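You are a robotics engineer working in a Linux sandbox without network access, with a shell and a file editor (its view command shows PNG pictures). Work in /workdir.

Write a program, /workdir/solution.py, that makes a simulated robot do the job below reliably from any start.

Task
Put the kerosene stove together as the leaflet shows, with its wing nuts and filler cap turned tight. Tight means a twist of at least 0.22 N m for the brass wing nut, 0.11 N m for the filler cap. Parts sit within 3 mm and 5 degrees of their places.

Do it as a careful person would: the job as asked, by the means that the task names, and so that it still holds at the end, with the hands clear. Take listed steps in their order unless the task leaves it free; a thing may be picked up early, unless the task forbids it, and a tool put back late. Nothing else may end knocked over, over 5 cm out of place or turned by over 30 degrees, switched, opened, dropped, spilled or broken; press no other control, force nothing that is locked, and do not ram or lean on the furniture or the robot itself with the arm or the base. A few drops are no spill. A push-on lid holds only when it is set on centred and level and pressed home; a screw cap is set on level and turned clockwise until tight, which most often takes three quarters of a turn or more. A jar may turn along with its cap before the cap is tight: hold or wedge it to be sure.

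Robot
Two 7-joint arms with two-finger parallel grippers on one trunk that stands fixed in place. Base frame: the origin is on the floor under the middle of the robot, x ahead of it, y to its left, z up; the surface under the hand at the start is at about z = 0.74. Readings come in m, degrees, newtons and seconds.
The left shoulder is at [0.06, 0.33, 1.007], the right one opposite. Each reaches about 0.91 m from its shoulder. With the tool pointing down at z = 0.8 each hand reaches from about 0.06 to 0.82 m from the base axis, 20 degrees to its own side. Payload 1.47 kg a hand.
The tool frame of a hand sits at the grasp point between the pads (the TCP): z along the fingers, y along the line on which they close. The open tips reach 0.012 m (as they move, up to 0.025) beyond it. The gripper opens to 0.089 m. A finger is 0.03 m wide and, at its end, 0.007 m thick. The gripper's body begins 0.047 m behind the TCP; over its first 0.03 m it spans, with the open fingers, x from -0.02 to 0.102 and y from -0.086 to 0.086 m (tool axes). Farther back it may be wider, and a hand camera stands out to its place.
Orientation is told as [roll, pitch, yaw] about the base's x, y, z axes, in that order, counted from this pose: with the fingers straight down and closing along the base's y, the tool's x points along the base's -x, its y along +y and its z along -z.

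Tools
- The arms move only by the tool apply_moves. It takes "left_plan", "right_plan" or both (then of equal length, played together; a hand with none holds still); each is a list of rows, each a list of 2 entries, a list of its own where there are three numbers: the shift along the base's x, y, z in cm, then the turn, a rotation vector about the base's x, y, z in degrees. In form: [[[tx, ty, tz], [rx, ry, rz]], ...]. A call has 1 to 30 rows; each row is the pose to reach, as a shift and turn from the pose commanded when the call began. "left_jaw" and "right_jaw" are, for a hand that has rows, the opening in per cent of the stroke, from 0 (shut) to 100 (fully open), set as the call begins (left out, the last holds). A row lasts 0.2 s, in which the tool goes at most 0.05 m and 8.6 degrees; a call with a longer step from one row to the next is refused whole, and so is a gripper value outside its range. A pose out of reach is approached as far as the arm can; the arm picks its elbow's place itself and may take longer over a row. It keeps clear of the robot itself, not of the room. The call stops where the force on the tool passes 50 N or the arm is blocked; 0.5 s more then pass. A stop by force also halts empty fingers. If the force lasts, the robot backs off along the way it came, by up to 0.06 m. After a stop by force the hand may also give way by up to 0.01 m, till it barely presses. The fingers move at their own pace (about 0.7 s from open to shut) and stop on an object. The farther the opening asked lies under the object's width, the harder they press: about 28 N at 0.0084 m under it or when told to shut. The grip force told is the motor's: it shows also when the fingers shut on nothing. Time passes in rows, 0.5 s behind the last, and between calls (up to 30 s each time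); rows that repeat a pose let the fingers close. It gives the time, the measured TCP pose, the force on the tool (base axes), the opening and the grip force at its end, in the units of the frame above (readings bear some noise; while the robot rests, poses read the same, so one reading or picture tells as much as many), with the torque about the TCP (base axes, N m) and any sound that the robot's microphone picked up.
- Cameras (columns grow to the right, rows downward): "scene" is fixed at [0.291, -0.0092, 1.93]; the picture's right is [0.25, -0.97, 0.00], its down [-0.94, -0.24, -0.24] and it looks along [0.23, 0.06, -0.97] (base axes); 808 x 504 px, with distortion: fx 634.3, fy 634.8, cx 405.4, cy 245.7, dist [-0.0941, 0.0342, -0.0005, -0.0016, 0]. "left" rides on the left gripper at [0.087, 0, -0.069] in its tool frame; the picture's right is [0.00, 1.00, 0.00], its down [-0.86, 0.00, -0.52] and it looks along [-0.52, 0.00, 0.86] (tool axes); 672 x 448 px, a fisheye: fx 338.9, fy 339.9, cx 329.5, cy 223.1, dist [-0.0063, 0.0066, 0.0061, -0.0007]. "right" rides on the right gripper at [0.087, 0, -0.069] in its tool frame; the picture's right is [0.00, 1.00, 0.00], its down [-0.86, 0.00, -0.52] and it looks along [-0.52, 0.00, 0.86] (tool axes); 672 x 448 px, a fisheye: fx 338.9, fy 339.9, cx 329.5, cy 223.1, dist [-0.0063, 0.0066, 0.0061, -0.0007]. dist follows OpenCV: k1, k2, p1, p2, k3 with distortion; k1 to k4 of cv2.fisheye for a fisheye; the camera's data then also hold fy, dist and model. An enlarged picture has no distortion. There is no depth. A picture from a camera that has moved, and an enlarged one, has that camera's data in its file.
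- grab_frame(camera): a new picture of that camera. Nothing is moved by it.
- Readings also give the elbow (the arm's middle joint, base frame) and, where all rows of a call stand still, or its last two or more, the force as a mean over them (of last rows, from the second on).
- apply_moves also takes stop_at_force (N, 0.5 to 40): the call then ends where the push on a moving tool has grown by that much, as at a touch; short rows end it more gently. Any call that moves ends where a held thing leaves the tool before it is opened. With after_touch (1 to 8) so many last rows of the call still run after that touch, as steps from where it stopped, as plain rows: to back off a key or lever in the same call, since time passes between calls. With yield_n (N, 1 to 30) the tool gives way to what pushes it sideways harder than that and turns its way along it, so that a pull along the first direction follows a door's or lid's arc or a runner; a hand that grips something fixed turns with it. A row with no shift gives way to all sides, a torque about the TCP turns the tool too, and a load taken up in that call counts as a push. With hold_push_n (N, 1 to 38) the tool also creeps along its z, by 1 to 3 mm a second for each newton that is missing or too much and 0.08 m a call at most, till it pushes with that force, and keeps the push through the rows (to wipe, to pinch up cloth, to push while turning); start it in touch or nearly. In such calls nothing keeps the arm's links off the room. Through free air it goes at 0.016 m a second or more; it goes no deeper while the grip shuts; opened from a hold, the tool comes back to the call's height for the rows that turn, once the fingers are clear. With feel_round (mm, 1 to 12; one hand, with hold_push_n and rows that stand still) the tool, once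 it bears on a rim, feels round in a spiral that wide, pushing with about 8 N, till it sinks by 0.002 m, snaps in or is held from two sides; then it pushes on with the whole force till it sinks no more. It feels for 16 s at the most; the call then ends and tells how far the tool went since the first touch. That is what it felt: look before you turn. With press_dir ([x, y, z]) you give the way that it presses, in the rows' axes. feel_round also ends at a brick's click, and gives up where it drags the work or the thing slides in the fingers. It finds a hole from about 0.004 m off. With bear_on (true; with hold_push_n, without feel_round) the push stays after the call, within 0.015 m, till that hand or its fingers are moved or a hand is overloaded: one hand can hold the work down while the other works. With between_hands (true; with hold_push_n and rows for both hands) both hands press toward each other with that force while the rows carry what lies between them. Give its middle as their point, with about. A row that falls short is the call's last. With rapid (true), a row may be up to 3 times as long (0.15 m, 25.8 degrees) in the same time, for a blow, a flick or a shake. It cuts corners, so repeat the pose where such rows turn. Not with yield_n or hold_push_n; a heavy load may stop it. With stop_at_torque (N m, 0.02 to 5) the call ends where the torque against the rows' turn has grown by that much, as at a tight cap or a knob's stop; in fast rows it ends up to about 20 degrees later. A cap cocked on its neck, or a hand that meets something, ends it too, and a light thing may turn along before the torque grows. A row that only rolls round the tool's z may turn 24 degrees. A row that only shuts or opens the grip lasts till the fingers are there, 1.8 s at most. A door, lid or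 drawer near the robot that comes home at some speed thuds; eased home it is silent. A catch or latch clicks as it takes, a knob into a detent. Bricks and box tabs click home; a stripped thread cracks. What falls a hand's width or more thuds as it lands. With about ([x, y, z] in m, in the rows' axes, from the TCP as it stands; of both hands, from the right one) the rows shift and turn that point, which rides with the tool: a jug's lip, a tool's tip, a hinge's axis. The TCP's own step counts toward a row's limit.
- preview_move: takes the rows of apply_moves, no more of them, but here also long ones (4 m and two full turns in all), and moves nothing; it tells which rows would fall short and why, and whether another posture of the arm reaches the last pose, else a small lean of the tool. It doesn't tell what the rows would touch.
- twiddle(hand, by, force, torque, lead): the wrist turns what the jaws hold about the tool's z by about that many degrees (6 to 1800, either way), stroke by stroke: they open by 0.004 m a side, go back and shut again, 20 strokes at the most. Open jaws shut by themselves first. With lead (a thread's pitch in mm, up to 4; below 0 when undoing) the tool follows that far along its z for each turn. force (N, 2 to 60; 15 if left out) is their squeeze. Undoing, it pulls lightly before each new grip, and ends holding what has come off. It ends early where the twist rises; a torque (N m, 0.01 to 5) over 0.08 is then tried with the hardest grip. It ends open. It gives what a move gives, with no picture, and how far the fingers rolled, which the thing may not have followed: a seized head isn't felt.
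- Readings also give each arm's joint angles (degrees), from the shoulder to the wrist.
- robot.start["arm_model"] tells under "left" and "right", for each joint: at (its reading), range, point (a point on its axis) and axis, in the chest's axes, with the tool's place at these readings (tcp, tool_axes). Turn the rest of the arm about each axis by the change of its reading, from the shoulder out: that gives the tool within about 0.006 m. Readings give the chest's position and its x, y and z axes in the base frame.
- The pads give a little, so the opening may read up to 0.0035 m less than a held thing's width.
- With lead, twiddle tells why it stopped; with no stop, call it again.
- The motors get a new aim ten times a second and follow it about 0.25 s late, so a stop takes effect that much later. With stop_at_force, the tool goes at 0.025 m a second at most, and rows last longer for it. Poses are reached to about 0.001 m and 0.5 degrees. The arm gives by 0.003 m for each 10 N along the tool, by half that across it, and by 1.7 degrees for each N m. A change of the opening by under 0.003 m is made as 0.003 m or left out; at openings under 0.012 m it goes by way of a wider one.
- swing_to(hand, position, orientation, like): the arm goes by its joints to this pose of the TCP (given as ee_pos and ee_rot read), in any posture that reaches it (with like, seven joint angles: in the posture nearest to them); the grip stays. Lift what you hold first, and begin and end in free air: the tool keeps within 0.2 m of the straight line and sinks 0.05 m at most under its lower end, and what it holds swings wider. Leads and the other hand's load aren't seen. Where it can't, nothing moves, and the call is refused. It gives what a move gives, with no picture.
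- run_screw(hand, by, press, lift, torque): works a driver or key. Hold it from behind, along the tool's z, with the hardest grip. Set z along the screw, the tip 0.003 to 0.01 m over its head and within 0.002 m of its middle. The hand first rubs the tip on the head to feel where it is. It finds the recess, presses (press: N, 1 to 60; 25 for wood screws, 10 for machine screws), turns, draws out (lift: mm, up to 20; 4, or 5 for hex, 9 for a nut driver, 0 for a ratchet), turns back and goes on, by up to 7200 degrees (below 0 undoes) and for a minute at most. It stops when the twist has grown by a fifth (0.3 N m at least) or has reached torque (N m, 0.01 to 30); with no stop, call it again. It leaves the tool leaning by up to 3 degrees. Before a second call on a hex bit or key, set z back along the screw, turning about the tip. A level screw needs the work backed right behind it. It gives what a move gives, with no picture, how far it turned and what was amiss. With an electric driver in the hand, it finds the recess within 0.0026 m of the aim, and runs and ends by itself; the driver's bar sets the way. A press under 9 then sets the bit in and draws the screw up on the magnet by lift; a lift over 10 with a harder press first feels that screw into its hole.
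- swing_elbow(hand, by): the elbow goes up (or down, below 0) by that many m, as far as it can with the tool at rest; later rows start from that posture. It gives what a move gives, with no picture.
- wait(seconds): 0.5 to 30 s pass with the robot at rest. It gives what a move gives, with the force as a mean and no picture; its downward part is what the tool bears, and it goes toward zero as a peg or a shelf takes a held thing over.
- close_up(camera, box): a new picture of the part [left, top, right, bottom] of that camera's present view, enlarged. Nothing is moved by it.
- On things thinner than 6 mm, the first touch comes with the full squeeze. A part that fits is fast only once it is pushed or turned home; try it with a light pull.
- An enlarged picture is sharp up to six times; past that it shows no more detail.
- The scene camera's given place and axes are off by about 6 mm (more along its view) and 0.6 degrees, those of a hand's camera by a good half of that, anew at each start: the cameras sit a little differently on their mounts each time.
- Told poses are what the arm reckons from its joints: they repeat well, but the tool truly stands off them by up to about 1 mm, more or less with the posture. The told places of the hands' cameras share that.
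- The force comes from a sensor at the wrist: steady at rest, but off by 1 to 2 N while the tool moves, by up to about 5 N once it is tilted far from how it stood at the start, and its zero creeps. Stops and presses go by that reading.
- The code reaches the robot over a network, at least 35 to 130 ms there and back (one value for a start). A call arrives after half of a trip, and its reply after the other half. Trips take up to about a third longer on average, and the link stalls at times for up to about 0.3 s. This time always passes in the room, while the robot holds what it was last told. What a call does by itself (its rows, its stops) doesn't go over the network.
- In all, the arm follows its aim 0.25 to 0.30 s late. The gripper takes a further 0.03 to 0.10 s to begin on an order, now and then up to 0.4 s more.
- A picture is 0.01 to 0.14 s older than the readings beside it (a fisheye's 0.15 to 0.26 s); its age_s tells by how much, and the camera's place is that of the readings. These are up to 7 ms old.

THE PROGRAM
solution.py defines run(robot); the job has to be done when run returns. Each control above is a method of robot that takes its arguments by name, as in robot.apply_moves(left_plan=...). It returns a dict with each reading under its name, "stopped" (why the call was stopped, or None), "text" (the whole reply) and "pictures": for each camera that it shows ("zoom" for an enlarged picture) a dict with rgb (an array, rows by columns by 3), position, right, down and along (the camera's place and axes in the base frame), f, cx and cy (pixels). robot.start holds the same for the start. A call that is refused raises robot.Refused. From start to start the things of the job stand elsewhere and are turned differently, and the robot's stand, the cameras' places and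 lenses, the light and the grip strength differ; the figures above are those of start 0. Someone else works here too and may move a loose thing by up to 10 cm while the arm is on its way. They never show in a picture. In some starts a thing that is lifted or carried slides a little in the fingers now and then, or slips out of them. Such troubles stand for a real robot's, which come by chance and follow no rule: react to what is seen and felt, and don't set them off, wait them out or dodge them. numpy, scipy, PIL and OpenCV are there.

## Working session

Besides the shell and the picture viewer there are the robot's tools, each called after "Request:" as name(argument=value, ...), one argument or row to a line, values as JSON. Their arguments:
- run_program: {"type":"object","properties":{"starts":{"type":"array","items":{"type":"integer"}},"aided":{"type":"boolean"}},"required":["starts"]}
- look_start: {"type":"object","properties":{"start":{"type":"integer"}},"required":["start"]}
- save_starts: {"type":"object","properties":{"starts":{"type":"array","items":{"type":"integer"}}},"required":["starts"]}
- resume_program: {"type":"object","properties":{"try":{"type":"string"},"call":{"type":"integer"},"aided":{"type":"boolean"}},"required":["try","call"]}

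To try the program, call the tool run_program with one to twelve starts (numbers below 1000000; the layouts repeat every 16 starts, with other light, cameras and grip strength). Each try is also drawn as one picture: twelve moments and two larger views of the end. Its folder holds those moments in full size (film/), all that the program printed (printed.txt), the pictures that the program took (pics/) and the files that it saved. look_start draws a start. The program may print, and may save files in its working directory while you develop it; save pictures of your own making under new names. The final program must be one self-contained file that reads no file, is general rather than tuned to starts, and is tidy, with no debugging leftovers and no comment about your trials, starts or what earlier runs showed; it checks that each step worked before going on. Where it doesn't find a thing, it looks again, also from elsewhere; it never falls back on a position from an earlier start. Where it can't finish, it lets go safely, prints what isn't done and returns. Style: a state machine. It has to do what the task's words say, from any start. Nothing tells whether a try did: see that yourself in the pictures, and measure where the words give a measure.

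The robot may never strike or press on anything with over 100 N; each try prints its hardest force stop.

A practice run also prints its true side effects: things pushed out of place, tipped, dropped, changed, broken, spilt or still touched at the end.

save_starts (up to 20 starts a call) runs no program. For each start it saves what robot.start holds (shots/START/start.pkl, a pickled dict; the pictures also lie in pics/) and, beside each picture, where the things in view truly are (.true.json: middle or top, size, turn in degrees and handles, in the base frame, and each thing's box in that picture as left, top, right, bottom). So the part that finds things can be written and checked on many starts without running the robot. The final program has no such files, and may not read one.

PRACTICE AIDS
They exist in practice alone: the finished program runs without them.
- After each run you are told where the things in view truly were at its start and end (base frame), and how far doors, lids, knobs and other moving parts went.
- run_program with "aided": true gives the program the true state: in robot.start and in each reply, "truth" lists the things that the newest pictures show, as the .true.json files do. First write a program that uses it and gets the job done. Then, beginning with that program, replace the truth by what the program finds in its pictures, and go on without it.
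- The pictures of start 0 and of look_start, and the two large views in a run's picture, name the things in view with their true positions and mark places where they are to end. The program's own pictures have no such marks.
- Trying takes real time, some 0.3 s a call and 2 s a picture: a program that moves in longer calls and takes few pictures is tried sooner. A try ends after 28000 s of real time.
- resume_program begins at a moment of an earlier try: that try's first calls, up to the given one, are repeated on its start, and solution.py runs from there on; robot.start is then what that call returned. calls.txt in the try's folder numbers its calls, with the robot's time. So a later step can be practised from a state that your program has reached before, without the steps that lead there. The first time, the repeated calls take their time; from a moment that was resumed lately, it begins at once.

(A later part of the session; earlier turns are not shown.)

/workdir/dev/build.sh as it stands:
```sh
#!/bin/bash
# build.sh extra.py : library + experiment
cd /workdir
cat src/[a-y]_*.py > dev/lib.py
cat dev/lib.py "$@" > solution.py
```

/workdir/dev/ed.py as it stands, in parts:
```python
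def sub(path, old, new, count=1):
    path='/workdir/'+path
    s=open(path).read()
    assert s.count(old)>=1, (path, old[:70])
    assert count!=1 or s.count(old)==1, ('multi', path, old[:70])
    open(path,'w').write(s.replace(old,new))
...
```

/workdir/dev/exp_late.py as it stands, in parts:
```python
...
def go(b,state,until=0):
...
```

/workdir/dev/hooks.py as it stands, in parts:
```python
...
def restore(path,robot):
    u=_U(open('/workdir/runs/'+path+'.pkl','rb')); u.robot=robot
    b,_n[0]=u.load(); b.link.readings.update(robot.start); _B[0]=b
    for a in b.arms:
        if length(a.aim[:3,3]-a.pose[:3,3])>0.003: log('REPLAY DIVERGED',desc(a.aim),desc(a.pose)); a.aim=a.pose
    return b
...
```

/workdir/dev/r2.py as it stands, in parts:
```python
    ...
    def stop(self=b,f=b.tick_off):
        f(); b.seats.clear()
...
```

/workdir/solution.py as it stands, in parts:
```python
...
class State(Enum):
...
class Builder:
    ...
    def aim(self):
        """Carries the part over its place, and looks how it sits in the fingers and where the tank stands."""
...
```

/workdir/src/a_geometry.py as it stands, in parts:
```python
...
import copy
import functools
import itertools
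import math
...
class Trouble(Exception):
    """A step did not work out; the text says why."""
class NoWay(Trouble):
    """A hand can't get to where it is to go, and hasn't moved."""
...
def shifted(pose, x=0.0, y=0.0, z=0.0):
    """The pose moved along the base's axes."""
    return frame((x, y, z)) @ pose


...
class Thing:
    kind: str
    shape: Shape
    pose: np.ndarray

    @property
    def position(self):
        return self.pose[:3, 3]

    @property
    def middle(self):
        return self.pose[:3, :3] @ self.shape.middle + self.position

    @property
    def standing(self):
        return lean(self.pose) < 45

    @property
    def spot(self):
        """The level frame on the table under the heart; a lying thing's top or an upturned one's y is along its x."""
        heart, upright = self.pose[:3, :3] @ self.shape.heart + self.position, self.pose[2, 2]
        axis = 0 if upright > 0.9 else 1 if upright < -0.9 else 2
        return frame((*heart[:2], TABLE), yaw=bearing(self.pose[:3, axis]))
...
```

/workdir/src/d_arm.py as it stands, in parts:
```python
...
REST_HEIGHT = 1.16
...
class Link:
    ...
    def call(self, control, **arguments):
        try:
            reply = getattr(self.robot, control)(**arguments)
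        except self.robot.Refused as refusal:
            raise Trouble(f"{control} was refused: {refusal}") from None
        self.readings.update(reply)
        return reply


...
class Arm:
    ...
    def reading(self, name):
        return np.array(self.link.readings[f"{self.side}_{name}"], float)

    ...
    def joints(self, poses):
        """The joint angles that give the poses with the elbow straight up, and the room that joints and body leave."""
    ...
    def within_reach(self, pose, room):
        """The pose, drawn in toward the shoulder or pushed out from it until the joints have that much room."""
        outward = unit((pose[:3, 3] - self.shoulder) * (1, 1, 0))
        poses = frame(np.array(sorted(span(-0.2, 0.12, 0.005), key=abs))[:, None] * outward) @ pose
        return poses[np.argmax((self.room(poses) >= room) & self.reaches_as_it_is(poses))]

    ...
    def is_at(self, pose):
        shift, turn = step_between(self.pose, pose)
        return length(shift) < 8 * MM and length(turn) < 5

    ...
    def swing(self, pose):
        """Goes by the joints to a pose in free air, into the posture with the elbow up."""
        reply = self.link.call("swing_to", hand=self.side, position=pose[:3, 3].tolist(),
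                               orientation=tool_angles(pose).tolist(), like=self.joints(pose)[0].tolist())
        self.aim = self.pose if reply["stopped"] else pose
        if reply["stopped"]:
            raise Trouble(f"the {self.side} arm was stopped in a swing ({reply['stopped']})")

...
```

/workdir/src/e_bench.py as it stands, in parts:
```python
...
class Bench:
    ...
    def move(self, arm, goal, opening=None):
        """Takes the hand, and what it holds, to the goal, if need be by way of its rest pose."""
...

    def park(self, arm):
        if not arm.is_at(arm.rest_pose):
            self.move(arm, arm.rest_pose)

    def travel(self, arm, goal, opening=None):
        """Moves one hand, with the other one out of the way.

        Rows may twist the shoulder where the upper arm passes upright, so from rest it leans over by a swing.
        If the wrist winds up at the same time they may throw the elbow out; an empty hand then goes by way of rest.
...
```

```bash
cd /workdir && sed -n 400,680p src/g_task.py; grep -n "class NoWay" -B4 -A3 src/*.py; grep -n "NoWay\|contextlib" src/*.py; ls runs | tail -12
```

```text
        if seat is not ON_THE_TABLE:
            self.look_at_guide(seat, view)
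        return State.INSERT

    def look_at_load(self, arm, view):
        """Notes how the part sits in the fingers; tells whether the view shows it there."""
        thing = arm.load.thing
        pads = arm.pose @ frame((0, 0, fingertip(arm.opening) - 6 * MM))
        pose, match = find_held(thing.at(arm.pose @ arm.load.taken), view, self.bench.others(thing), pads)
        if match.share >= SEEN:
            thing.pose, arm.load.pose = pose, inverse(arm.pose) @ pose
        return match.share >= SEEN

    def look_at_stove(self, view):
        """Notes where the tank stands; tells whether that is about where it stood. Small changes count only in part."""
        tank = self.bench.tank
        pose = self.locate(tank, view)
        if pose is None:
            return False
        shift, turn = step_between(tank.pose, pose)
        weight = 0.35 if length(shift) < 4 * MM and length(turn) < 1.5 else 1
        self.bench.put(tank, shifted(tank.pose, *weight * shift) @ frame(yaw=weight * turn[2]))
        return length(shift) < 15 * MM and length(turn) < 8

    def look_at_guide(self, seat, view):
        """Notes more exactly where the stove stands, by that part of it which guides the next one."""
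        tank, guide = self.bench.tank, self.bench.all(seat.guide)[0]
        pose, match = find_exactly(guide, view, self.bench.others(guide))
        if match.share >= PLAIN + 0.05:
            self.bench.put(tank, shifted(tank.pose, *pose[:2, 3] - guide.position[:2]))

    def insert(self):
        """Lowers the part by feel; where it lands on a rim, tries again a little to the side."""
        thing, arm, seat = self.errand.thing, self.errand.arm, self.errand.seat
        home, opening = self.target @ inverse(arm.load.pose), arm.opening
        if self.planner.effort(arm, shifted(home, z=seat.rest + 5 * MM)[None], opening, 0, [], 75)[0] == np.inf:
            raise Trouble(f"the {thing.kind} sits so askew that the hand can't set it right")
        for peck in PECKS @ frame(yaw=-arm.yaw)[:2, :2]:
            if self.lower(arm, shifted(home, *peck), seat) or not arm.holding:
                return State.RELEASE
            arm.go(shifted(arm.aim, z=home[2, 3] + (seat.entry + 6) * MM - arm.aim[2, 3]))
            if abs(arm.opening - opening) > 1.5 * MM:
                raise Trouble(f"the {thing.kind} has shifted in the fingers")
        raise Trouble(f"the {thing.kind} doesn't go into its place")

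    @staticmethod
    def lower(arm, home, seat):
        """Takes the hand straight down toward its pose at the seat; tells whether the part went into its guide.

        A nut that stops on the point of its post gets a second push. A wide part that catches with its far side
        only twists the wrist.
        """
        def height():
            return (arm.pose[2, 3] - home[2, 3]) / MM

        end = -3 if seat.drop is None else seat.drop
        arm.line_up(shifted(home, z=(seat.entry + 6) * MM))
        torque = arm.reading("wrist_torque")
        touched = (arm.touch(shifted(home, z=max(end + 1, seat.entry - 6) * MM), step=2 * MM)
                   or arm.touch(shifted(home, z=end * MM)))
        if touched and seat.thread and seat.inside < height() < seat.entry - 1:
            arm.touch(shifted(home, z=end * MM), step=2 * MM)
        caught = seat.drop is not None and length(arm.reading("wrist_torque") - torque) > 0.28
        return not caught and (not touched or height() < seat.inside)

    def release(self):
        thing, arm, seat = self.errand.thing, self.errand.arm, self.errand.seat
        load, arm.load, thing.pose = arm.load, None, self.target
        arm.set_jaws(load.grip.release)
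        arm.rise(min(0.06, seat.hover * MM - seat.rest))
        if seat is not ON_THE_TABLE:
            return State.CHECK
        if abs(lean(thing.pose) - lie_of(thing).slant) < 3:
            return State.PLAN
        self.lose(thing)
        return State.SEEK

    def check(self):
        """Looks whether the part sits in its place, from other sides too if the first view leaves a doubt."""
        thing, seat = self.errand.thing, self.errand.seat
        seated = self.looks_seated(self.errand.arm)
        for arm in [] if seated else self.outlooks(thing.top, (0.22, 0.28, 0.34)):
            self.look_at_stove(arm.look())
            seated = self.looks_seated(arm)
            if seated:
                break
        if not seated:
            self.lose(thing)
            raise Trouble(f"the {thing.kind} doesn't sit in its place")
        self.bench.holders[thing] = self.bench.tank
        if seat.thread:
            self.placed = thing
        else:
            self.tick_off()
        return State.PLAN

    def looks_seated(self, arm):
        thing, seat = self.errand.thing, self.errand.seat
        slack = seat.thread.slack * MM if seat.thread else 0
        view = arm.look(thing.at(shifted(self.target, z=slack)).skin)
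        self.look_at_guide(seat, view)
        thing.pose = shifted(self.target, z=slack)
        spread = (0.7 * MM, 0.7 * MM, 3 * MM, 1.5, 1.5, 5)
        pose, match = fit(thing, [view], self.bench.others(thing), spread, reaches=COARSE)
        shift = thing.at(pose).middle - thing.middle
        return (match.share >= PLAIN and match.count >= 12 and length(shift[:2]) < 3 * MM and lean(pose) < 5
                and abs(shift[2]) < (8 if seat.thread else 3) * MM)

    def tick_off(self):
        print(f"Done: {self.seats.pop(0).kind}.")
        self.placed, self.setbacks, self.rounds = None, 0, 0

    # Screwing

    def tighten(self):
        """Screws the cap or a nut down stroke by stroke until the wrist feels that it is tight."""
        thing, seat = self.placed, self.seats[0]
        thread, home = seat.thread, TABLE + seat.level * MM
        tips = thread.tips * MM + fingertip(8 * MM if thread.winged else 2 * thing.shape.radius)

        def tool(yaw, rise=0.0):
            return tool_pose(thing.position + (0, 0, tips + rise), yaw=yaw)

        def first_yaw():
            return high - (high - bearing(thing.pose[:3, 0])) % 180 if thread.winged else high

        arm, high, low = self.planner.turning_room(thing, tool(0, 2 * MM)[:3, 3], thread)
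        sightings = []
        for yaw in (max(low, high - 180), high):
            self.bench.travel(arm, tool(yaw, 0.025), thread.wide * MM)
            sightings.append(self.look_at_screw(arm, thing, seat))
        thing.pose = frame((*np.mean(sightings, 0)[:2, 3], thing.position[2]), yaw=bearing(sightings[-1][:3, 0]))
        clearing = 2.5 * MM if thread.winged else 0
        self.bench.move(arm, tool(first_yaw(), 0.025))
        if arm.touch(tool(first_yaw(), clearing)):
            raise Trouble(f"the hand met something on its way down to the {thing.kind}")
        left, highest = 360 * (thing.position[2] - home) / (thread.pitch * MM), home + (thread.slack + 2) * MM
        zero = arm.reading("wrist_torque")[2]
        for stroke in itertools.count():
            start = first_yaw()
            arm.set_jaws(thread.shut * MM)
            if thread.winged and (stroke % 4 == 0 or left < 360):
                arm.touch(tool(start, -6 * MM))
                highest = np.clip(arm.pose[2, 3] - tips + 0.7 * MM, home - MM, highest)
                thing.pose = shifted(thing.pose, z=highest - thing.position[2])
            tight, angle = self.screw_in(arm, tool(start, 0 if thread.winged else -0.5 * MM), min(start - low, 190),
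                                         left - 360, zero, thread.torque)
            arm.set_jaws(thread.wide * MM)
            sunk = min(thread.pitch * MM * angle / 360, max(0.0, thing.position[2] - home))
            thing.pose = frame(thing.position - (0, 0, sunk), yaw=start - angle + 9)
            left -= max(angle, 30)
            if tight or left < -1080:
                break
            if arm.roll(tool(start - angle, clearing), start - angle - first_yaw(), 22):
                raise Trouble(f"the hand was stopped while turning back over the {thing.kind}")
        arm.rise(0.04)
        if not tight:
            raise Trouble(f"the {thing.kind} turns without getting tight")
        if thing.position[2] > home + 3 * MM:
            raise Trouble(f"the {thing.kind} jams before it is down")
        self.tick_off()
        return State.PLAN

    def look_at_screw(self, arm, thing, seat):
        """Where one view shows the cap or nut; the camera's errors cancel in two views from opposite sides."""
        if self.setbacks:
            self.look_at_stove(arm.look())
        view = arm.look(thing.skin, 0.02)
        self.look_at_guide(seat, view)
        poses = thing.pose @ frame(yaw=np.arange(0, thing.shape.period or 1, 15))
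        spread = (1.5 * MM, 1.5 * MM, (0.5 + 2 * bool(self.setbacks)) * MM, 0.5, 0.5, 10)
        pose, match = best_fit(thing, poses, [view], self.bench.others(thing), spread)
        return pose if match.share >= SEEN else thing.pose

    @staticmethod
    def screw_in(arm, start, limit, free, zero, torque):
        """Turns clockwise up to the limit: fast through the free angle, then slowly, and in steps once the twist grows.

        Gives whether the twist got to the torque or stayed near it for long, and the angle turned.
        """
        angle, wary, firm = 0.0, 0, 0
        while angle < limit - 1:
            if wary:
                step, pace, options = 1.6, 2, {}
            elif angle < free - 10:
                step, pace, options = min(limit, free) - angle, 22, {"stop_at_torque": 0.15}
            else:
                step, pace, options = min(limit - angle, 26), 2, {"stop_at_torque": 0.12}
            stopped = arm.roll(start @ frame(yaw=angle), step, pace, **options)
            if length(arm.reading("ft_force")) > 25:
                raise Trouble("the hand is blocked while turning")
            angle += max(1, wrap(tool_angles(start)[2] - angle - step / 2 - arm.yaw) + step / 2) if stopped else step
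            felt = arm.reading("wrist_torque")[2] - zero
            firm += felt > 0.7 * torque
            if felt >= torque or firm > 16:
                return True, angle
            wary = 6 if felt > 0.08 or (stopped and options) else max(0, wary - 1)
        return False, angle

    # Getting out of trouble

    def inspect(self):
        """Before the pan ring hides it, looks whether the chimney still sits in its place under the plate."""
        chimney = self.bench.all("chimney")[0]
        views = self.look_round(chimney.top, (0.22, 0.28), chimney.edges, 2)
        self.riding = find_riding(chimney, views, self.bench.others(chimney))
        self.inspections_left = self.inspections_left - 1 if self.riding else 0
        return State.RESEAT if self.inspections_left else State.PLAN

    def reseat(self):
        """Pushes the raised side of the chimney outward with the shut fingers, so that it drops over its collar."""
        print("The chimney has left its place.")
        middle = self.bench.tank.position
        side = frame(middle + (0, 0, 183 * MM + fingertip(0)), yaw=bearing(middle - self.riding.top))
        pushes = [side @ tool_pose(np.outer((26, 43), (MM, 0, 0)), yaw=yaw) for yaw in (0, 180)]
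        arm, push = max(itertools.product(self.arms, pushes), key=lambda option: option[0].room(option[1]).min())
        self.bench.travel(arm, shifted(push[0], z=0.05), 0)
        if self.look_at_stove(arm.look()):
            arm.touch(*push, step=3 * MM)
            arm.rise(0.05)
        return State.INSPECT

    def recover(self):
        """Takes the hands away from the work, and tries the errand again or puts the part down."""
        for arm in self.arms:
            if arm.load and not arm.holding:
                thing = arm.load.thing
                thing.pose = arm.pose @ arm.load.pose
                if self.errand.seat is not ON_THE_TABLE and length(thing.position[:2] - self.target[:2, 3]) < 5 * MM:
                    return State.RELEASE
                thing.pose, arm.load = thing.spot @ laid_down(thing), None
                self.lose(thing)
            if not arm.load and not arm.is_at(arm.rest_pose):
                arm.set_jaws(min(STROKE, arm.opening + 10 * MM))
            if arm.aim[2, 3] < HEADROOM + 0.1:
                arm.rise(0.06)
        if not self.surveyed:
            return State.SURVEY
        arm = next((arm for arm in self.arms if arm.load), None)
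        if not arm:
            return State.SEEK if self.lost else State.PLAN
        self.misses += 1
        if self.setbacks >= PATIENCE or self.misses >= 2:
            self.errand = self.planner.set_down(arm) or self.errand
        return State.AIM

    def finish(self):
        """Puts down whatever is still held, takes the hands clear and tells what isn't done."""
        for step in (self.take_aside, self.let_go, self.bench.park):
            for arm in self.arms:
                try:
                    step(arm)
                except Trouble as trouble:
                    print(f"Setback: {trouble}.")
        left = ", ".join(part.kind for part in (self.riding, *self.seats) if part)
        print(f"Not done: {left}." if left else "The stove is put together.")
        return State.END

    def take_aside(self, arm):
        errand = arm.load and self.planner.set_down(arm)
        if errand:
            self.bench.travel(arm, shifted(errand.goal @ inverse(arm.load.pose), z=errand.grip.lift))

    @staticmethod
    def let_go(arm):
        load, arm.load = arm.load, None
        if load:
            arm.touch(shifted(arm.aim, z=TABLE - arm.aim[2, 3]))
            arm.set_jaws(load.grip.release)
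            arm.rise(load.grip.lift)


def run(robot):
    Builder(robot).run()
src/a_geometry.py-22-class Trouble(Exception):
src/a_geometry.py-23-    """A step did not work out; the text says why."""
src/a_geometry.py-24-
src/a_geometry.py-25-
src/a_geometry.py:26:class NoWay(Trouble):
src/a_geometry.py-27-    """A hand can't get to where it is to go, and hasn't moved."""
src/a_geometry.py-28-
src/a_geometry.py-29-
src/a_geometry.py:26:class NoWay(Trouble):
src/e_bench.py:139:        raise NoWay(f"the {arm.side} hand has no free way")
src/g_task.py:219:            except NoWay:
071_start194
071_start195
071_start196
072_start187
073_start190
074_start194
075_start187
076_start190
077_start194
078_start187
079_start190
080_start190
```

```bash
cd /workdir && cat dev/hooks.py; ls runs/080*; tail -60 runs/080*/printed.txt | cut -c1-220
```

```text
# ---- development hooks
import pickle as _pk, time as _time, sys as _sys, os as _os, builtins as _bi, traceback as _tb
import warnings as _w; _w.filterwarnings('ignore',message='Gimbal')
np.set_printoptions(precision=4,suppress=True,linewidth=170)
_log=open('log.txt','w',buffering=1); _n=[0]; _t0=_time.time(); _B=[None]
def log(*a): _bi.print(*a,file=_log)
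def print(*a):
    log('>>',*a)
    if not a[0].startswith('Done'): _bi.print(f'#{_n[0]}',*a)
def mm(p): return (np.asarray(p)*1000).round(1)
_call=Link.call
def _f(v,d=1,k=1): return ','.join(f'{x*k:.{d}f}' for x in v)
def _logged(self,control,**k):
    r=_call(self,control,**k); _n[0]+=1
    if control in('grab_frame','close_up'): return r
    side='left' if 'left_plan' in k or k.get('hand')=='left' else 'right' if 'right_plan' in k or k.get('hand')=='right' else getattr(self,'side','left'); self.side=side
    g=lambda n:r.get(f'{side}_{n}')
    opts=' '.join(f"{a.split('_')[-1]}={b:.3g}" if isinstance(b,float) else f"{a.split('_')[-1]}={b}" for a,b in k.items() if 'plan' not in a and a not in('like','position','orientation','hand'))
    st=(r['stopped'] or ''); st=st.split('): ')[-1][:26] if st else ''
    log(f"#{_n[0]} t{r['time']:.0f} {side[0]}{len(k.get(side+'_plan',[])) or control} {opts} P{_f(g('ee_pos'),1,1000)} R{_f(g('ee_rot'))} F{_f(g('ft_force'))} T{_f(g('wrist_torque'),2)} w{g('width')*1000:.1f}/{g('grip_force'):.0f} {st}",*['SOUND '+l[:90] for l in r['text'].splitlines() if any(w in l.lower() for w in ('sound','heard','thud','crack','click','microph'))],'| q',_f(g('joint angles'),0))
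    return r
Link.call=_logged
def overlay(name,v,things,others=(),scale=1):
    im=cv2.resize(v.rgb,None,fx=scale,fy=scale,interpolation=cv2.INTER_CUBIC)
    for t in things:
        e=v.visible_edges(t,[o for o in others if o is not t])
        for u in v.project(carry(t.pose,e[:,:3])): cv2.circle(im,tuple((((u+0.5)*scale-0.5)*16).round().astype(int).tolist()),12,(0,255,255),-1,cv2.LINE_AA,4)
    cv2.imwrite(f'o{_n[0]:04d}_{name.replace(" ","_")}.jpg',im[...,::-1])
class _P(_pk.Pickler):
    def persistent_id(s,o):
        if isinstance(o,type) and globals().get(o.__name__) is o and o.__module__==Link.__module__: return ('c',o.__name__)
        if isinstance(o,Shape):
            for k,v in SHAPES.items():
                if v is o: return ('s',k)
        if isinstance(o,Seat) and o in LEAFLET+[ON_THE_TABLE]: return ('l',(LEAFLET+[ON_THE_TABLE]).index(o))
        if o is s.robot: return ('r',0)
        if isinstance(o,np.ndarray) and o.size>50000: return ('n',0)
class _U(_pk.Unpickler):
    def persistent_load(s,p): return globals()[p[1]] if p[0]=='c' else SHAPES[p[1]] if p[0]=='s' else (LEAFLET+[ON_THE_TABLE])[p[1]] if p[0]=='l' else None if p[0]=='n' else s.robot
def save(b,name):
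    with open(f'{name}.pkl','wb') as f:
        p=_P(f); p.robot=b.link.robot; p.dump((b,_n[0]))
def restore(path,robot):
    u=_U(open('/workdir/runs/'+path+'.pkl','rb')); u.robot=robot
    b,_n[0]=u.load(); b.link.readings.update(robot.start); _B[0]=b
    for a in b.arms:
        if length(a.aim[:3,3]-a.pose[:3,3])>0.003: log('REPLAY DIVERGED',desc(a.aim),desc(a.pose)); a.aim=a.pose
    return b
def desc(p): return f"[{_f(p[:3,3],1,1000)} | {_f(Rotation.from_matrix(p[:3,:3]).as_euler('xyz',degrees=True))}]"
Match.__repr__=lambda m:f'M({m.share:.2f},{m.count})'
def shot(a,name,half=0.045,z=0.02):
    v=a.look(carry(a.pose,np.array([[0,-half,z],[0,half,z]]))); cv2.imwrite(f's{_n[0]:04d}_{name}.jpg',v.rgb[...,::-1]); return v
def _state(name):
    f=getattr(Builder,name)
    def g(self):
        _B[0]=self; c=_time.process_time()
        if name=='plan': save(self,f'p{_n[0]:04d}')
        log('==',name,self.seats[0].kind if self.seats else '',f'real {_time.time()-_t0:.0f}')
        r=f(self); e=self.errand
        if name=='plan' and r is State.FETCH: log('  errand',e.thing.kind,e.arm.side,'seat' if e.seat is not ON_THE_TABLE else 'RELAY '+desc(e.goal),f'{e.effort:.1f}',_f(tool_angles(e.thing.pose@e.grip.pose),0),'->',_f(tool_angles(self.target@e.grip.pose),0),f'cpu {_time.process_time()-c:.0f}')
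        return r
    setattr(Builder,name,g)
for _s in State:
    if _s is not State.END: _state(_s.value)
_depth=[0]; _solve=solve; _x=[None]
def solve(*a):
    r=_solve(*a); _x[0]=r[0]; return r
def _traced(name):
    f=globals()[name]
    def g(thing,*a,**k):
        _depth[0]+=1
        try: r=f(thing,*a,**k)
        finally: _depth[0]-=1
        if _depth[0]: return r
        try:
            who=_sys._getframe(1).f_code.co_name
            if who=='locate': who=_sys._getframe(2).f_code.co_name
            if name=='search': log('  search',who,thing,a[0].slant,[(round(s,2),desc(t.pose)) for s,t in r])
            elif name=='fit_mount': log('  mount',desc(r[0]),desc(r[1]),r[2])
            elif name=='wicks_in': log('  wicks',[_f(w.position[:2],0,1000) for w in r])
            else:
                views=a[1] if name=='best_fit' else [a[1]] if name=='search_stove' else [a[0]] if name in('find_held','find_exactly') else a[0]; d=step_between(thing.pose,r[0]); R=np.eye(3)
                if who=='look_at_load': R=views[0].hand.pose[:3,:3]
                log(f'  {name} {who} {thing.kind} {r[1]} d{_f(d[0]@R,1,1000)} r{_f(d[1]@R)} s{_x[0][6]*100:.1f}')
                if views and (who!='review' or r[1].share<SEEN): overlay(f'{who}_{thing.kind}',views[0],[thing.at(r[0])],[o for o in _B[0].bench.things if o is not thing and not(thing.kind==o.kind and thing.kind in('tank','rack','plate')) and not(thing.shape is not SHAPES[thing.kind] and o in _B[0].bench.holders)])
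        except Exception as x: log('HOOK ERROR',name,repr(x))
        return r
    globals()[name]=g
for _s in ('fit','best_fit','fit_at_rest','find_exactly','find_askew','find_near','find_lie','find_held','search_stove','search','fit_mount','wicks_in'): _traced(_s)
calls.txt
film
film.png
log.txt
o0048_look_for_tank_tank.jpg
o0060_confirm_nut.jpg
o0066_fetch_nut.jpg
o0087_confirm_nut.jpg
o0092_fetch_nut.jpg
o0099_look_at_load_nut.jpg
o0107_fetch_nut.jpg
o0115_look_at_load_nut.jpg
o0130_confirm_nut.jpg
p0060.pkl
p0087.pkl
p0104.pkl
p0130.pkl
p0132.pkl
p0134.pkl
p0136.pkl
pics
printed.txt
solution.py
#71 Setback: the right hand was stopped on its way (stopped in row 4 (right hand): the held thing left the tool; the commanded pose is now the measured one).
#131 Setback: the right hand was stopped on its way (stopped in row 15 (right hand): the arm was blocked (forearm on something outside); the commanded pose is now the measured one).
#133 Setback: the right hand was stopped on its way (stopped in row 2 (right hand): the arm was blocked (forearm on something outside); the commanded pose is now the measured one).
#135 Setback: the right hand was stopped on its way (stopped in row 2 (right hand): the arm was blocked (forearm on something outside); the commanded pose is now the measured one).
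#137 Setback: the right hand was stopped on its way (stopped in row 2 (right hand): the arm was blocked (forearm on something outside); the commanded pose is now the measured one).
#138 Setback: the right hand was stopped on its way (stopped in row 3 (right hand): the arm was blocked (forearm on something outside); the commanded pose is now the measured one).
#138 Not done: nut, pan ring.
```

```bash
cd /workdir && grep -n "^#" runs/080*/log.txt | tail -40 | cut -c1-200; tail -30 runs/080*/calls.txt | cut -c1-120
```

```text
47:#84 t2670 l15 jaw=100 P451.3,83.8,895.0 R-25.0,15.0,-160.0 F-0.5,-1.3,0.0 T0.24,-0.07,-0.03 w88.8/0  | q 56,16,-14,111,-21,72,76
48:#86 t2674 l16 jaw=100 P375.0,218.2,970.8 R0.1,-0.1,-60.1 F-0.6,-1.5,-0.2 T0.27,-0.10,0.00 w88.8/0  | q 41,-28,-19,142,-10,66,148
55:#88 t2690 l18  P347.6,446.4,1159.8 R0.0,0.1,-158.1 F-0.3,-1.4,-0.4 T0.23,-0.06,0.01 w88.8/0  | q 59,-52,-40,109,-33,112,40
56:#89 t2692 rswing_to  P590.6,-328.7,1160.1 R0.0,0.1,-179.9 F-0.2,-0.1,1.2 T0.02,-0.01,-0.02 w10.0/0  | q 4,15,-4,66,1,99,-1
57:#90 t2697 r22 jaw=52.8 P421.0,148.7,859.8 R0.0,-0.1,-99.2 F-0.2,-0.2,1.6 T0.03,-0.02,0.00 w46.7/0  | q 35,33,22,92,-14,58,-19
62:#93 t2699 r1 force=4 P420.8,148.7,860.3 R0.0,-0.1,-96.9 F0.1,-0.2,1.5 T0.04,0.01,-0.02 w46.7/0  | q 35,33,23,92,-14,58,-21
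63:#94 t2704 r20 force=4 P421.8,148.9,763.6 R0.0,-0.1,-97.0 F0.1,-0.3,1.4 T0.05,0.01,0.00 w46.7/0  | q 36,42,20,95,-18,47,-19
64:#95 t2704 r1 jaw=0 P422.2,149.0,764.7 R0.1,0.1,-97.0 F1.3,0.6,4.1 T0.03,-0.02,0.00 w33.5/28  | q 36,42,20,95,-18,46,-19
65:#96 t2707 r7  P421.6,149.4,858.8 R0.1,0.0,-97.0 F0.0,-0.3,1.2 T0.06,0.00,-0.01 w33.5/28  | q 35,33,23,92,-15,58,-21
67:#97 t2711 r19  P412.0,-8.2,859.9 R0.0,0.1,150.2 F0.1,-0.4,1.2 T0.06,0.01,0.00 w33.5/28  | q 33,10,10,124,-2,46,74
70:#100 t2716 r17 force=4 P411.9,-8.2,778.8 R-1.5,-0.6,150.8 F0.3,-0.2,1.4 T0.03,0.05,-0.02 w33.5/28  | q 33,19,9,128,-4,32,74
71:#101 t2718 r7 force=4 P412.4,-8.1,766.3 R-1.5,-0.6,150.8 F0.1,-0.1,1.2 T0.02,0.02,-0.01 w33.5/28  | q 33,21,9,128,-4,30,74
72:#102 t2719 r2 force=4 P412.2,-8.0,765.4 R-1.5,-0.6,150.8 F0.1,-0.5,1.8 T0.03,0.02,-0.01 w33.5/28 the force on the tool chan | q 33,21,9,128,-4,30,74
74:#103 t2720 r1 jaw=47.2 P412.2,-8.0,765.4 R-1.5,-0.6,150.8 F0.2,-0.3,1.4 T0.04,0.04,-0.01 w42.3/0  | q 33,21,9,128,-4,30,74
75:#104 t2722 r4  P411.9,-8.1,825.6 R-1.7,-0.5,150.8 F0.1,-0.3,1.3 T0.05,0.01,-0.02 w42.3/0  | q 32,13,10,127,-2,39,73
79:#105 t2728 r28 jaw=52.8 P420.2,-13.2,861.5 R-0.1,55.1,-29.7 F-0.2,-0.1,1.5 T-0.05,-0.18,-0.03 w47.2/0  | q 27,35,-6,95,43,93,-145
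83:#108 t2730 r1 force=4 P421.4,-12.8,861.7 R0.0,55.0,-30.3 F-0.4,-0.3,1.7 T-0.06,-0.22,-0.07 w47.2/0  | q 27,35,-6,96,43,92,-145
84:#109 t2734 r20 force=4 P421.6,-12.3,765.4 R-0.1,55.1,-30.2 F-0.7,-0.8,3.9 T-0.08,-0.19,-0.03 w47.2/0  | q 27,46,-6,94,44,85,-151
85:#110 t2736 r1 jaw=0 P422.4,-12.5,766.4 R0.2,55.2,-30.0 F0.0,-0.3,6.6 T-0.09,-0.14,-0.04 w33.5/27  | q 27,46,-6,94,44,85,-151
86:#111 t2738 r7  P421.3,-12.4,860.1 R0.1,55.2,-30.1 F-0.3,-0.2,1.4 T-0.05,-0.20,-0.05 w33.5/28  | q 26,35,-5,96,42,92,-145
88:#112 t2744 r28  P417.7,-22.7,863.7 R-0.7,-28.6,127.5 F0.1,-0.1,1.4 T-0.06,-0.06,-0.01 w33.5/27  | q 44,12,-16,123,39,56,56
89:#113 t2745 r2  P417.8,-22.8,863.6 R-0.2,-31.5,120.1 F0.2,-0.2,1.4 T-0.06,-0.04,0.00 w33.5/27  | q 44,11,-16,126,44,54,59
93:#116 t2749 r17 force=4 P418.1,-23.1,782.9 R-0.8,-31.9,120.4 F0.2,-0.2,1.4 T-0.06,-0.04,0.00 w33.5/27  | q 42,21,-12,126,54,47,47
94:#117 t2751 r7 force=4 P417.8,-22.2,770.3 R-0.8,-31.9,120.5 F0.2,-0.2,1.4 T-0.06,-0.04,0.00 w33.5/27  | q 41,23,-12,126,55,46,46
95:#118 t2753 r2 force=4 P418.6,-23.2,769.0 R-0.8,-31.9,120.4 F0.0,-0.4,2.1 T-0.08,-0.05,-0.01 w33.5/28 the force on the tool chan | q 41,23,-12,126,55,46,45
97:#119 t2754 r1 jaw=47.2 P418.1,-22.0,769.0 R-0.8,-31.9,120.5 F0.0,-0.1,1.6 T-0.09,-0.06,-0.01 w42.3/0  | q 41,23,-12,126,55,46,46
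98:#120 t2755 r4  P417.4,-23.0,829.2 R-0.8,-31.9,120.5 F0.1,-0.1,1.6 T-0.07,-0.05,-0.01 w42.3/0  | q 42,15,-14,127,48,51,53
100:#121 t2758 r9 jaw=100 P429.3,-13.8,957.4 R-0.3,15.0,160.0 F0.4,-0.4,1.2 T0.08,0.10,0.00 w88.8/0  | q 57,-1,-11,122,-17,54,75
101:#123 t2764 r25 jaw=100 P294.3,35.8,1012.4 R0.1,0.1,-19.9 F0.1,-0.2,1.5 T0.04,0.01,-0.02 w88.8/0  | q 74,-9,-16,118,-2,70,-101
102:#125 t2768 r12 jaw=100 P428.4,113.1,1012.0 R0.1,-0.2,-100.2 F0.2,-0.2,1.4 T0.04,0.02,-0.01 w88.8/0  | q 70,22,-25,83,9,77,-35
104:#127 t2773 r19 jaw=100 P406.9,77.0,879.2 R24.8,44.9,139.6 F0.1,-0.4,1.3 T0.18,0.05,-0.01 w88.8/0  | q 87,55,-39,68,-7,97,104
105:#129 t2776 r13 jaw=100 P399.3,-101.5,969.7 R-0.1,0.0,79.9 F0.2,-0.3,1.4 T0.04,0.03,-0.02 w88.8/0  | q 90,-19,-51,128,-16,65,148
112:#131 t2784 r16  P370.1,-391.4,1158.3 R2.1,1.5,149.3 F0.3,-0.1,1.4 T0.03,0.05,-0.01 w88.8/0 the arm was blocked (forea | q 84,-59,-40,108,-41,120,69
115:#132 t2785 r1 jaw=100 P369.7,-390.8,1157.7 R2.2,1.5,149.3 F0.3,-0.2,1.3 T0.05,0.05,-0.01 w88.8/0  | q 84,-59,-40,108,-41,120,69
119:#133 t2787 r3  P364.4,-395.4,1157.9 R3.3,1.9,152.7 F0.1,-0.5,1.6 T0.12,0.04,-0.02 w88.8/0 the arm was blocked (forea | q 83,-59,-39,108,-42,120,65
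122:#134 t2788 r1 jaw=100 P364.0,-395.7,1157.9 R3.3,1.8,152.8 F0.1,-0.4,1.3 T0.08,0.02,-0.01 w88.8/0 the arm was blocked (forea | q 82,-59,-39,108,-41,120,65
126:#135 t2790 r3  P358.9,-399.9,1156.7 R4.2,1.8,155.4 F0.1,-0.6,1.4 T0.10,0.00,-0.02 w88.8/0 the arm was blocked (forea | q 76,-56,-39,110,-39,118,59
129:#136 t2791 r1 jaw=100 P358.8,-399.8,1156.7 R4.2,1.9,155.4 F0.2,-0.3,1.4 T0.07,0.03,-0.02 w88.8/0  | q 77,-56,-39,110,-39,118,59
133:#137 t2794 r3  P356.3,-407.0,1156.9 R3.8,1.9,156.5 F0.2,-0.4,1.6 T0.08,0.02,-0.02 w88.8/0 the arm was blocked (forea | q 70,-54,-38,110,-37,115,53
136:#138 t2795 r3  P353.0,-421.4,1157.8 R2.7,1.4,157.2 F0.3,-0.2,1.4 T0.05,0.03,-0.02 w88.8/0 the arm was blocked (forea | q 69,-56,-39,110,-38,116,51
1170 2735.7 s apply_moves
1171 2737.7 s apply_moves
1172 2744.1 s apply_moves
1173 2745.1 s apply_moves
1174 2745.1 s grab_frame
1175 2745.4 s close_up
1176 2749.4 s apply_moves
1177 2751.4 s apply_moves
1178 2752.6 s apply_moves
1179 2753.6 s apply_moves
1180 2755.2 s apply_moves
1181 2758.4 s apply_moves
1182 2758.5 s grab_frame
1183 2764.2 s apply_moves
1184 2764.4 s grab_frame
1185 2767.6 s apply_moves
1186 2767.6 s grab_frame
1187 2773.0 s apply_moves
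1188 2773.1 s close_up
1189 2776.5 s apply_moves
1190 2776.6 s close_up
1191 2784.0 s apply_moves
1192 2784.8 s apply_moves
1193 2786.8 s apply_moves
1194 2787.7 s apply_moves
1195 2790.2 s apply_moves
1196 2791.0 s apply_moves
1197 2793.7 s apply_moves
1198 2794.7 s apply_moves
1199 2794.8 s grab_frame
```

```bash
cd /workdir/dev && sed -n 1,20p ../src/a_geometry.py && python - <<'E'
from ed import *
sub('src/e_bench.py','''    def park(self, arm):
        if not arm.is_at(arm.rest_pose):
''','''    def park(self, arm):
        """Takes a hand to its rest pose; by a swing where rows would throw the elbow of a wound-up arm to the side."""
        if arm.windup > 35 and not arm.load and not arm.is_at(arm.rest_pose):
            with contextlib.suppress(NoWay):
                self.move(arm, arm.within_reach(shifted(arm.aim, z=REST_HEIGHT - arm.aim[2, 3]), 2))
                arm.swing(arm.rest_pose)
        if not arm.is_at(arm.rest_pose):
''')
sub('src/d_arm.py','''    @property
    def twisted(self):
        """Whether the shoulder has wound itself up, so that its first joint may soon reach a stop."""
        return abs(self.reading("joint angles")[0] - self.joints(self.pose)[0][0]) > 70
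''','''    @property
    def windup(self):
        """By how many degrees the shoulder's first joint stands off the posture with the elbow straight up."""
        return abs(self.reading("joint angles")[0] - self.joints(self.pose)[0][0])

    @property
    def twisted(self):
        """Whether the shoulder has wound itself up so far that its first joint may soon reach a stop."""
        return self.windup > 70
''')
sub('src/d_arm.py','''raise Trouble(f"{control} was refused: {refusal}") from None''','''raise NoWay(f"{control} was refused: {refusal}") from None''')
sub('src/a_geometry.py','import functools\n','import contextlib\nimport functools\n')
E
cd /workdir; cat >> dev/exp_late.py <<'E'
_run=run
def run(robot):
    T=robot.start['time']
    if T>2770:
        b=restore('080_start190/p0130',robot); go(b,State.PLAN); robot.grab_frame(camera='scene')
    else: _run(robot)
E
dev/build.sh dev/hooks.py dev/exp_late.py; python -c "import ast;ast.parse(open('solution.py').read())"
```

```text
"""Puts the kerosene stove together with a two-armed robot.

The hand cameras find every part by its colour and then fit its edges to a model of it. A small planner
chooses hand, grip and path. A state machine works through the leaflet and checks each step before the next.
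Lengths are in metres (in the shape tables in millimetres), angles in degrees, poses are 4 x 4 matrices.
"""
import copy
import functools
import itertools
import math
from dataclasses import dataclass, replace
from enum import Enum

import cv2
import numpy as np
from scipy.spatial.transform import Rotation

MM = 0.001
TABLE = 0.74
```

Request:
resume_program(
  try="080_start190",
  call=1190,
)

```text
start 190: the program ran to its end; ended at 3090 s after 140 calls; force stops 0; side effects: none; picture: runs/081_start190/film.png
truly, at the start (base frame, m): stove tank middle [0.653, 0.205, 0.845], turned -92.0 degrees; stove wick middle [0.411, 0.544, 0.778], turned -93.0 degrees; stove wick middle [0.41, 0.512, 0.778], turned -93.0 degrees; stove wick middle [0.408, 0.48, 0.778], turned -93.0 degrees; stove wick middle [0.406, 0.448, 0.778], turned -93.0 degrees; stove wick middle [0.405, 0.416, 0.778], turned -93.0 degrees; stove wick middle [0.403, 0.384, 0.778], turned -93.0 degrees; fuel dipstick middle [0.387, 0.653, 0.746], turned -76.0 degrees; narrow flame sleeve middle [0.557, -0.304, 0.774], turned -111.0 degrees; flame spreader middle [0.669, -0.262, 0.754], turned 165.0 degrees; wide flame sleeve middle [0.48, -0.134, 0.779], turned 87.0 degrees; stove chimney middle [0.434, 0.031, 0.782], turned -94.0 degrees; stove top plate middle [0.606, 0.599, 0.746], turned 174.0 degrees; pan ring middle [0.651, -0.027, 0.76], turned -93.0 degrees; brass wing nut middle [0.697, 0.364, 0.749], turned 173.0 degrees; brass wing nut middle [0.451, 0.18, 0.749], turned 140.0 degrees
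truly, at the end (base frame, m): stove tank middle [0.616, 0.213, 0.845], turned -93.0 degrees; stove wick middle [0.614, 0.179, 0.83], turned 56.0 degrees; stove wick middle [0.644, 0.194, 0.83], turned 130.0 degrees; stove wick middle [0.586, 0.197, 0.83], turned 3.0 degrees; stove wick middle [0.646, 0.228, 0.83], turned -153.0 degrees; stove wick middle [0.618, 0.247, 0.83], turned -78.0 degrees; stove wick middle [0.588, 0.232, 0.83], turned 121.0 degrees; fuel dipstick middle [0.658, 0.128, 0.825], turned 164.0 degrees; flame spreader middle [0.616, 0.213, 0.912], turned -63.0 degrees; wide flame sleeve middle [0.616, 0.214, 0.877], turned 84.0 degrees; stove chimney middle [0.617, 0.213, 0.88], turned 22.0 degrees; stove top plate middle [0.617, 0.212, 0.936], turned -94.0 degrees; pan ring middle [0.609, 0.212, 0.946], turned 176.0 degrees; brass wing nut middle [0.563, 0.133, 0.942], turned -141.0 degrees; brass wing nut middle [0.712, 0.207, 0.942], turned -20.0 degrees; brass wing nut middle [0.573, 0.299, 0.942], turned -82.0 degrees
#137 Setback: the nut isn't where it was.
#269 The stove is put together.
```

```bash
cd /workdir; sed -n 1,50p runs/081*/log.txt | cut -c1-200; grep -n "confirm" runs/080*/log.txt | tail -4
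```

```text
== plan nut real 174
  errand nut left seat 1.1 -0,-0,34 -> -0,0,56 cpu 0
== fetch nut real 174
#131 t2779 r6  P398.7,-100.8,1158.5 R0.0,0.1,80.0 F0.2,-0.3,1.3 T0.06,0.03,-0.01 w88.8/0  | q 91,-17,-46,96,-12,95,145
#132 t2783 rswing_to  P347.4,-446.7,1159.7 R0.1,0.0,158.0 F0.2,-0.4,1.4 T0.05,0.05,-0.02 w88.8/0  | q -21,-29,-0,112,-0,97,0
#133 t2785 lswing_to  P370.6,330.3,1160.2 R0.1,0.0,179.9 F0.2,-1.2,-0.6 T0.21,0.01,0.01 w88.8/0  | q 0,-29,-0,112,0,97,-0
#134 t2788 lswing_to  P589.6,329.8,1160.0 R0.0,0.0,180.0 F0.1,-1.1,-0.6 T0.21,0.00,0.01 w88.8/0  | q 0,15,-0,66,0,99,-0
#135 t2794 l27 jaw=29.2 P415.7,-14.0,862.1 R0.1,-0.1,33.9 F0.1,-1.4,-0.3 T0.25,0.01,0.00 w25.6/0  | q 19,14,26,120,-8,48,-96
  fit review pan ring M(0.75,106) d1.0,-1.3,-0.0 r0.0,0.0,-1.4 s-0.1
  fit review nut M(0.00,0) d0.0,0.0,0.0 r0.0,0.0,0.0 s0.0
  search review nut 0 []
  find_near fetch nut M(0.00,0) d0.0,0.0,0.0 r0.0,0.0,0.0 s0.0
>> Setback: the nut isn't where it was.
== recover nut real 189
#138 t2796 l1 jaw=40 P415.6,-14.0,862.0 R0.1,-0.1,33.9 F0.1,-1.4,-0.2 T0.24,0.01,0.01 w35.6/0  | q 19,14,26,120,-8,48,-96
#139 t2798 l4  P415.4,-14.0,922.2 R0.0,-0.2,33.9 F0.1,-1.2,-0.2 T0.21,0.00,0.00 w35.6/0  | q 18,8,27,116,-5,57,-99
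== seek nut real 191
#140 t2804 l28  P347.5,445.7,1160.5 R0.1,0.1,-158.2 F0.0,-1.5,-0.5 T0.26,-0.02,0.01 w35.6/0  | q -21,-29,-1,112,-0,97,0
#141 t2805 rswing_to  P369.6,-330.1,1159.9 R0.4,-0.1,-179.8 F0.2,-0.5,1.3 T0.09,0.03,-0.02 w88.8/0  | q 0,-29,0,112,-0,97,0
#142 t2811 r16 jaw=100 P507.5,63.2,1013.0 R0.0,-0.1,-140.0 F0.1,-0.3,1.4 T0.05,0.01,-0.01 w88.8/0  | q 25,26,22,77,-10,79,7
#144 t2814 r11 jaw=100 P513.0,-123.0,999.8 R-25.0,45.2,-99.9 F0.0,-0.2,1.7 T-0.12,-0.08,-0.02 w88.8/0  | q -12,14,18,104,43,84,-98
#146 t2816 r8 jaw=100 P304.6,-53.6,1014.2 R25.0,30.2,-80.0 F0.6,0.1,1.6 T-0.12,0.15,0.02 w88.8/0  | q 7,-58,34,159,61,48,-90
  search best nut 0 []
  search best nut 0 [(0.15, '[684.6,105.0,800.0 | 0.0,-0.0,54.2]')]
  search best nut 0 [(0.45, '[583.1,187.9,932.5 | 0.0,-0.0,-43.4]'), (0.37, '[572.6,161.5,932.5 | -0.0,-0.0,-53.7]')]
  search best nut 0 [(0.58, '[693.1,-108.4,739.9 | -0.0,0.0,78.6]')]
  search best nut 0 []
  search best nut 0 []
  search best nut 0 []
#148 t2823 r14 jaw=100 P696.2,-103.4,908.9 R-0.1,15.0,-120.0 F0.3,-0.4,1.5 T0.02,0.07,0.01 w88.8/0  | q -14,44,45,80,-24,56,-30
#150 t2829 r26 jaw=100 P648.3,-185.2,969.8 R-0.1,0.0,60.0 F0.1,0.0,1.3 T0.02,0.02,-0.02 w88.8/0  | q 4,28,13,80,-6,73,138
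  find_lie confirm nut M(0.62,199) d0.7,0.3,0.0 r0.0,-0.0,0.1 s-0.2
  fit_at_rest confirm nut M(0.90,149) d-0.0,-0.0,-0.0 r0.0,-0.0,0.1 s-0.2
  fit_at_rest confirm nut M(0.87,136) d-0.7,1.5,-0.0 r-0.0,-0.0,0.2 s-0.6
== plan nut real 226
  errand nut right seat 4.6 -0,10,79 -> 0,10,-124 cpu 0
== fetch nut real 226
#152 t2835 r7 jaw=29.2 P693.0,-110.9,864.2 R-0.1,10.2,78.5 F0.1,-0.4,1.4 T0.10,0.02,-0.04 w25.6/0  | q 17,54,11,53,-18,80,129
  fit review pan ring M(0.66,152) d0.2,1.0,0.0 r0.0,0.0,0.1 s0.2
  fit review nut M(0.85,159) d0.5,0.7,-0.0 r0.0,0.0,-0.2 s-1.5
  find_near fetch nut M(0.91,171) d-0.5,0.5,-0.0 r-0.0,0.0,0.4 s-0.1
== pick nut real 232
#155 t2836 r1 force=4 P692.5,-110.0,863.8 R0.0,10.2,79.1 F0.1,-0.3,1.3 T0.08,0.02,-0.02 w25.6/0  | q 17,54,11,53,-18,80,129
#156 t2841 r20 force=4 P692.5,-110.1,768.2 R0.0,10.2,79.0 F0.1,-0.3,1.5 T0.09,0.01,-0.02 w25.6/0  | q 17,60,9,59,-18,69,130
#157 t2842 r1 jaw=0 P692.5,-110.1,768.3 R0.0,10.2,79.1 F0.0,-0.3,1.5 T0.09,0.01,-0.03 w14.4/28  | q 17,60,9,59,-18,69,130
#158 t2844 r7  P692.5,-109.5,864.3 R-0.1,10.2,79.0 F0.0,-0.2,1.4 T0.08,-0.02,-0.02 w14.4/28  | q 16,54,12,53,-18,80,129
== aim nut real 239
#159 t2851 r27  P565.9,135.2,1005.0 R0.0,10.1,-123.6 F0.2,-0.1,1.2 T0.00,0.04,0.00 w14.4/28  | q 18,44,44,60,-28,76,-2
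  fit look_at_stove tank M(0.59,472) d-0.8,-0.5,-0.1 r-0.0,0.0,-0.0 s-0.7
  search_stove look_at_stove tank M(0.29,231) d2.2,2.5,0.0 r0.0,-0.0,-0.8 s0.2
51:  fit_at_rest confirm nut M(0.80,125) d0.8,0.2,0.0 r-0.0,0.0,1.2 s0.4
106:  find_lie confirm nut M(0.86,260) d-0.7,0.4,-0.1 r0.0,-0.0,1.0 s-2.0
107:  fit_at_rest confirm nut M(0.85,130) d0.0,0.0,-0.0 r0.0,-0.0,-0.2 s-0.4
108:  fit_at_rest confirm nut M(0.85,128) d-0.1,-0.1,-0.0 r-0.0,0.0,0.0 s-0.9
```

Request:
resume_program(
  try="071_start194",
  call=643,
)

```text
start 194: the program ran to its end; ended at 1708 s after 90 calls; force stops 0; side effects: none; picture: runs/082_start194/film.png
truly, at the start (base frame, m): stove tank middle [0.638, 0.077, 0.845], turned 178.0 degrees; stove wick middle [0.441, 0.343, 0.778], turned -89.0 degrees; stove wick middle [0.441, 0.311, 0.778], turned -89.0 degrees; stove wick middle [0.442, 0.279, 0.778], turned -89.0 degrees; stove wick middle [0.443, 0.247, 0.778], turned -89.0 degrees; stove wick middle [0.443, 0.215, 0.778], turned -89.0 degrees; stove wick middle [0.444, 0.183, 0.778], turned -89.0 degrees; fuel dipstick middle [0.36, 0.344, 0.745], turned 79.0 degrees; narrow flame sleeve middle [0.561, -0.472, 0.774], turned 175.0 degrees; flame spreader middle [0.66, -0.419, 0.754], turned 173.0 degrees; wide flame sleeve middle [0.469, -0.335, 0.779], turned 19.0 degrees; stove chimney middle [0.42, -0.188, 0.782], turned 166.0 degrees; stove top plate middle [0.71, 0.405, 0.746], turned -116.0 degrees; pan ring middle [0.651, -0.25, 0.76], turned 6.0 degrees; brass wing nut middle [0.409, 0.017, 0.749], turned 39.0 degrees; brass wing nut middle [0.483, 0.007, 0.749], turned -67.0 degrees
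truly, at the end (base frame, m): stove tank middle [0.629, 0.132, 0.845], turned -174.0 degrees; stove wick middle [0.595, 0.128, 0.83], turned -175.0 degrees; stove wick middle [0.643, 0.163, 0.83], turned -99.0 degrees; stove wick middle [0.609, 0.159, 0.83], turned -40.0 degrees; fuel dipstick middle [0.553, 0.077, 0.825], turned 140.0 degrees; flame spreader middle [0.628, 0.132, 0.912], turned -50.0 degrees; wide flame sleeve middle [0.629, 0.131, 0.877], turned 10.0 degrees; stove chimney middle [0.629, 0.131, 0.88], turned 170.0 degrees; stove top plate middle [0.628, 0.132, 0.936], turned -174.0 degrees; pan ring middle [0.651, -0.25, 0.76], turned 6.0 degrees; brass wing nut middle [0.372, -0.005, 0.749], turned -120.0 degrees; brass wing nut middle [0.639, 0.037, 0.942], turned -101.0 degrees; brass wing nut middle [0.707, 0.188, 0.942], turned -161.0 degrees; filler cap middle [0.619, 0.225, 0.811], turned -37.0 degrees
#86 Setback: the tank isn't where it was.
#89 Setback: the tank isn't where it was.
#108 Setback: the tank isn't where it was.
#111 Setback: the tank isn't where it was.
#129 Setback: the tank isn't where it was.
#134 Not done: nut, pan ring.
```

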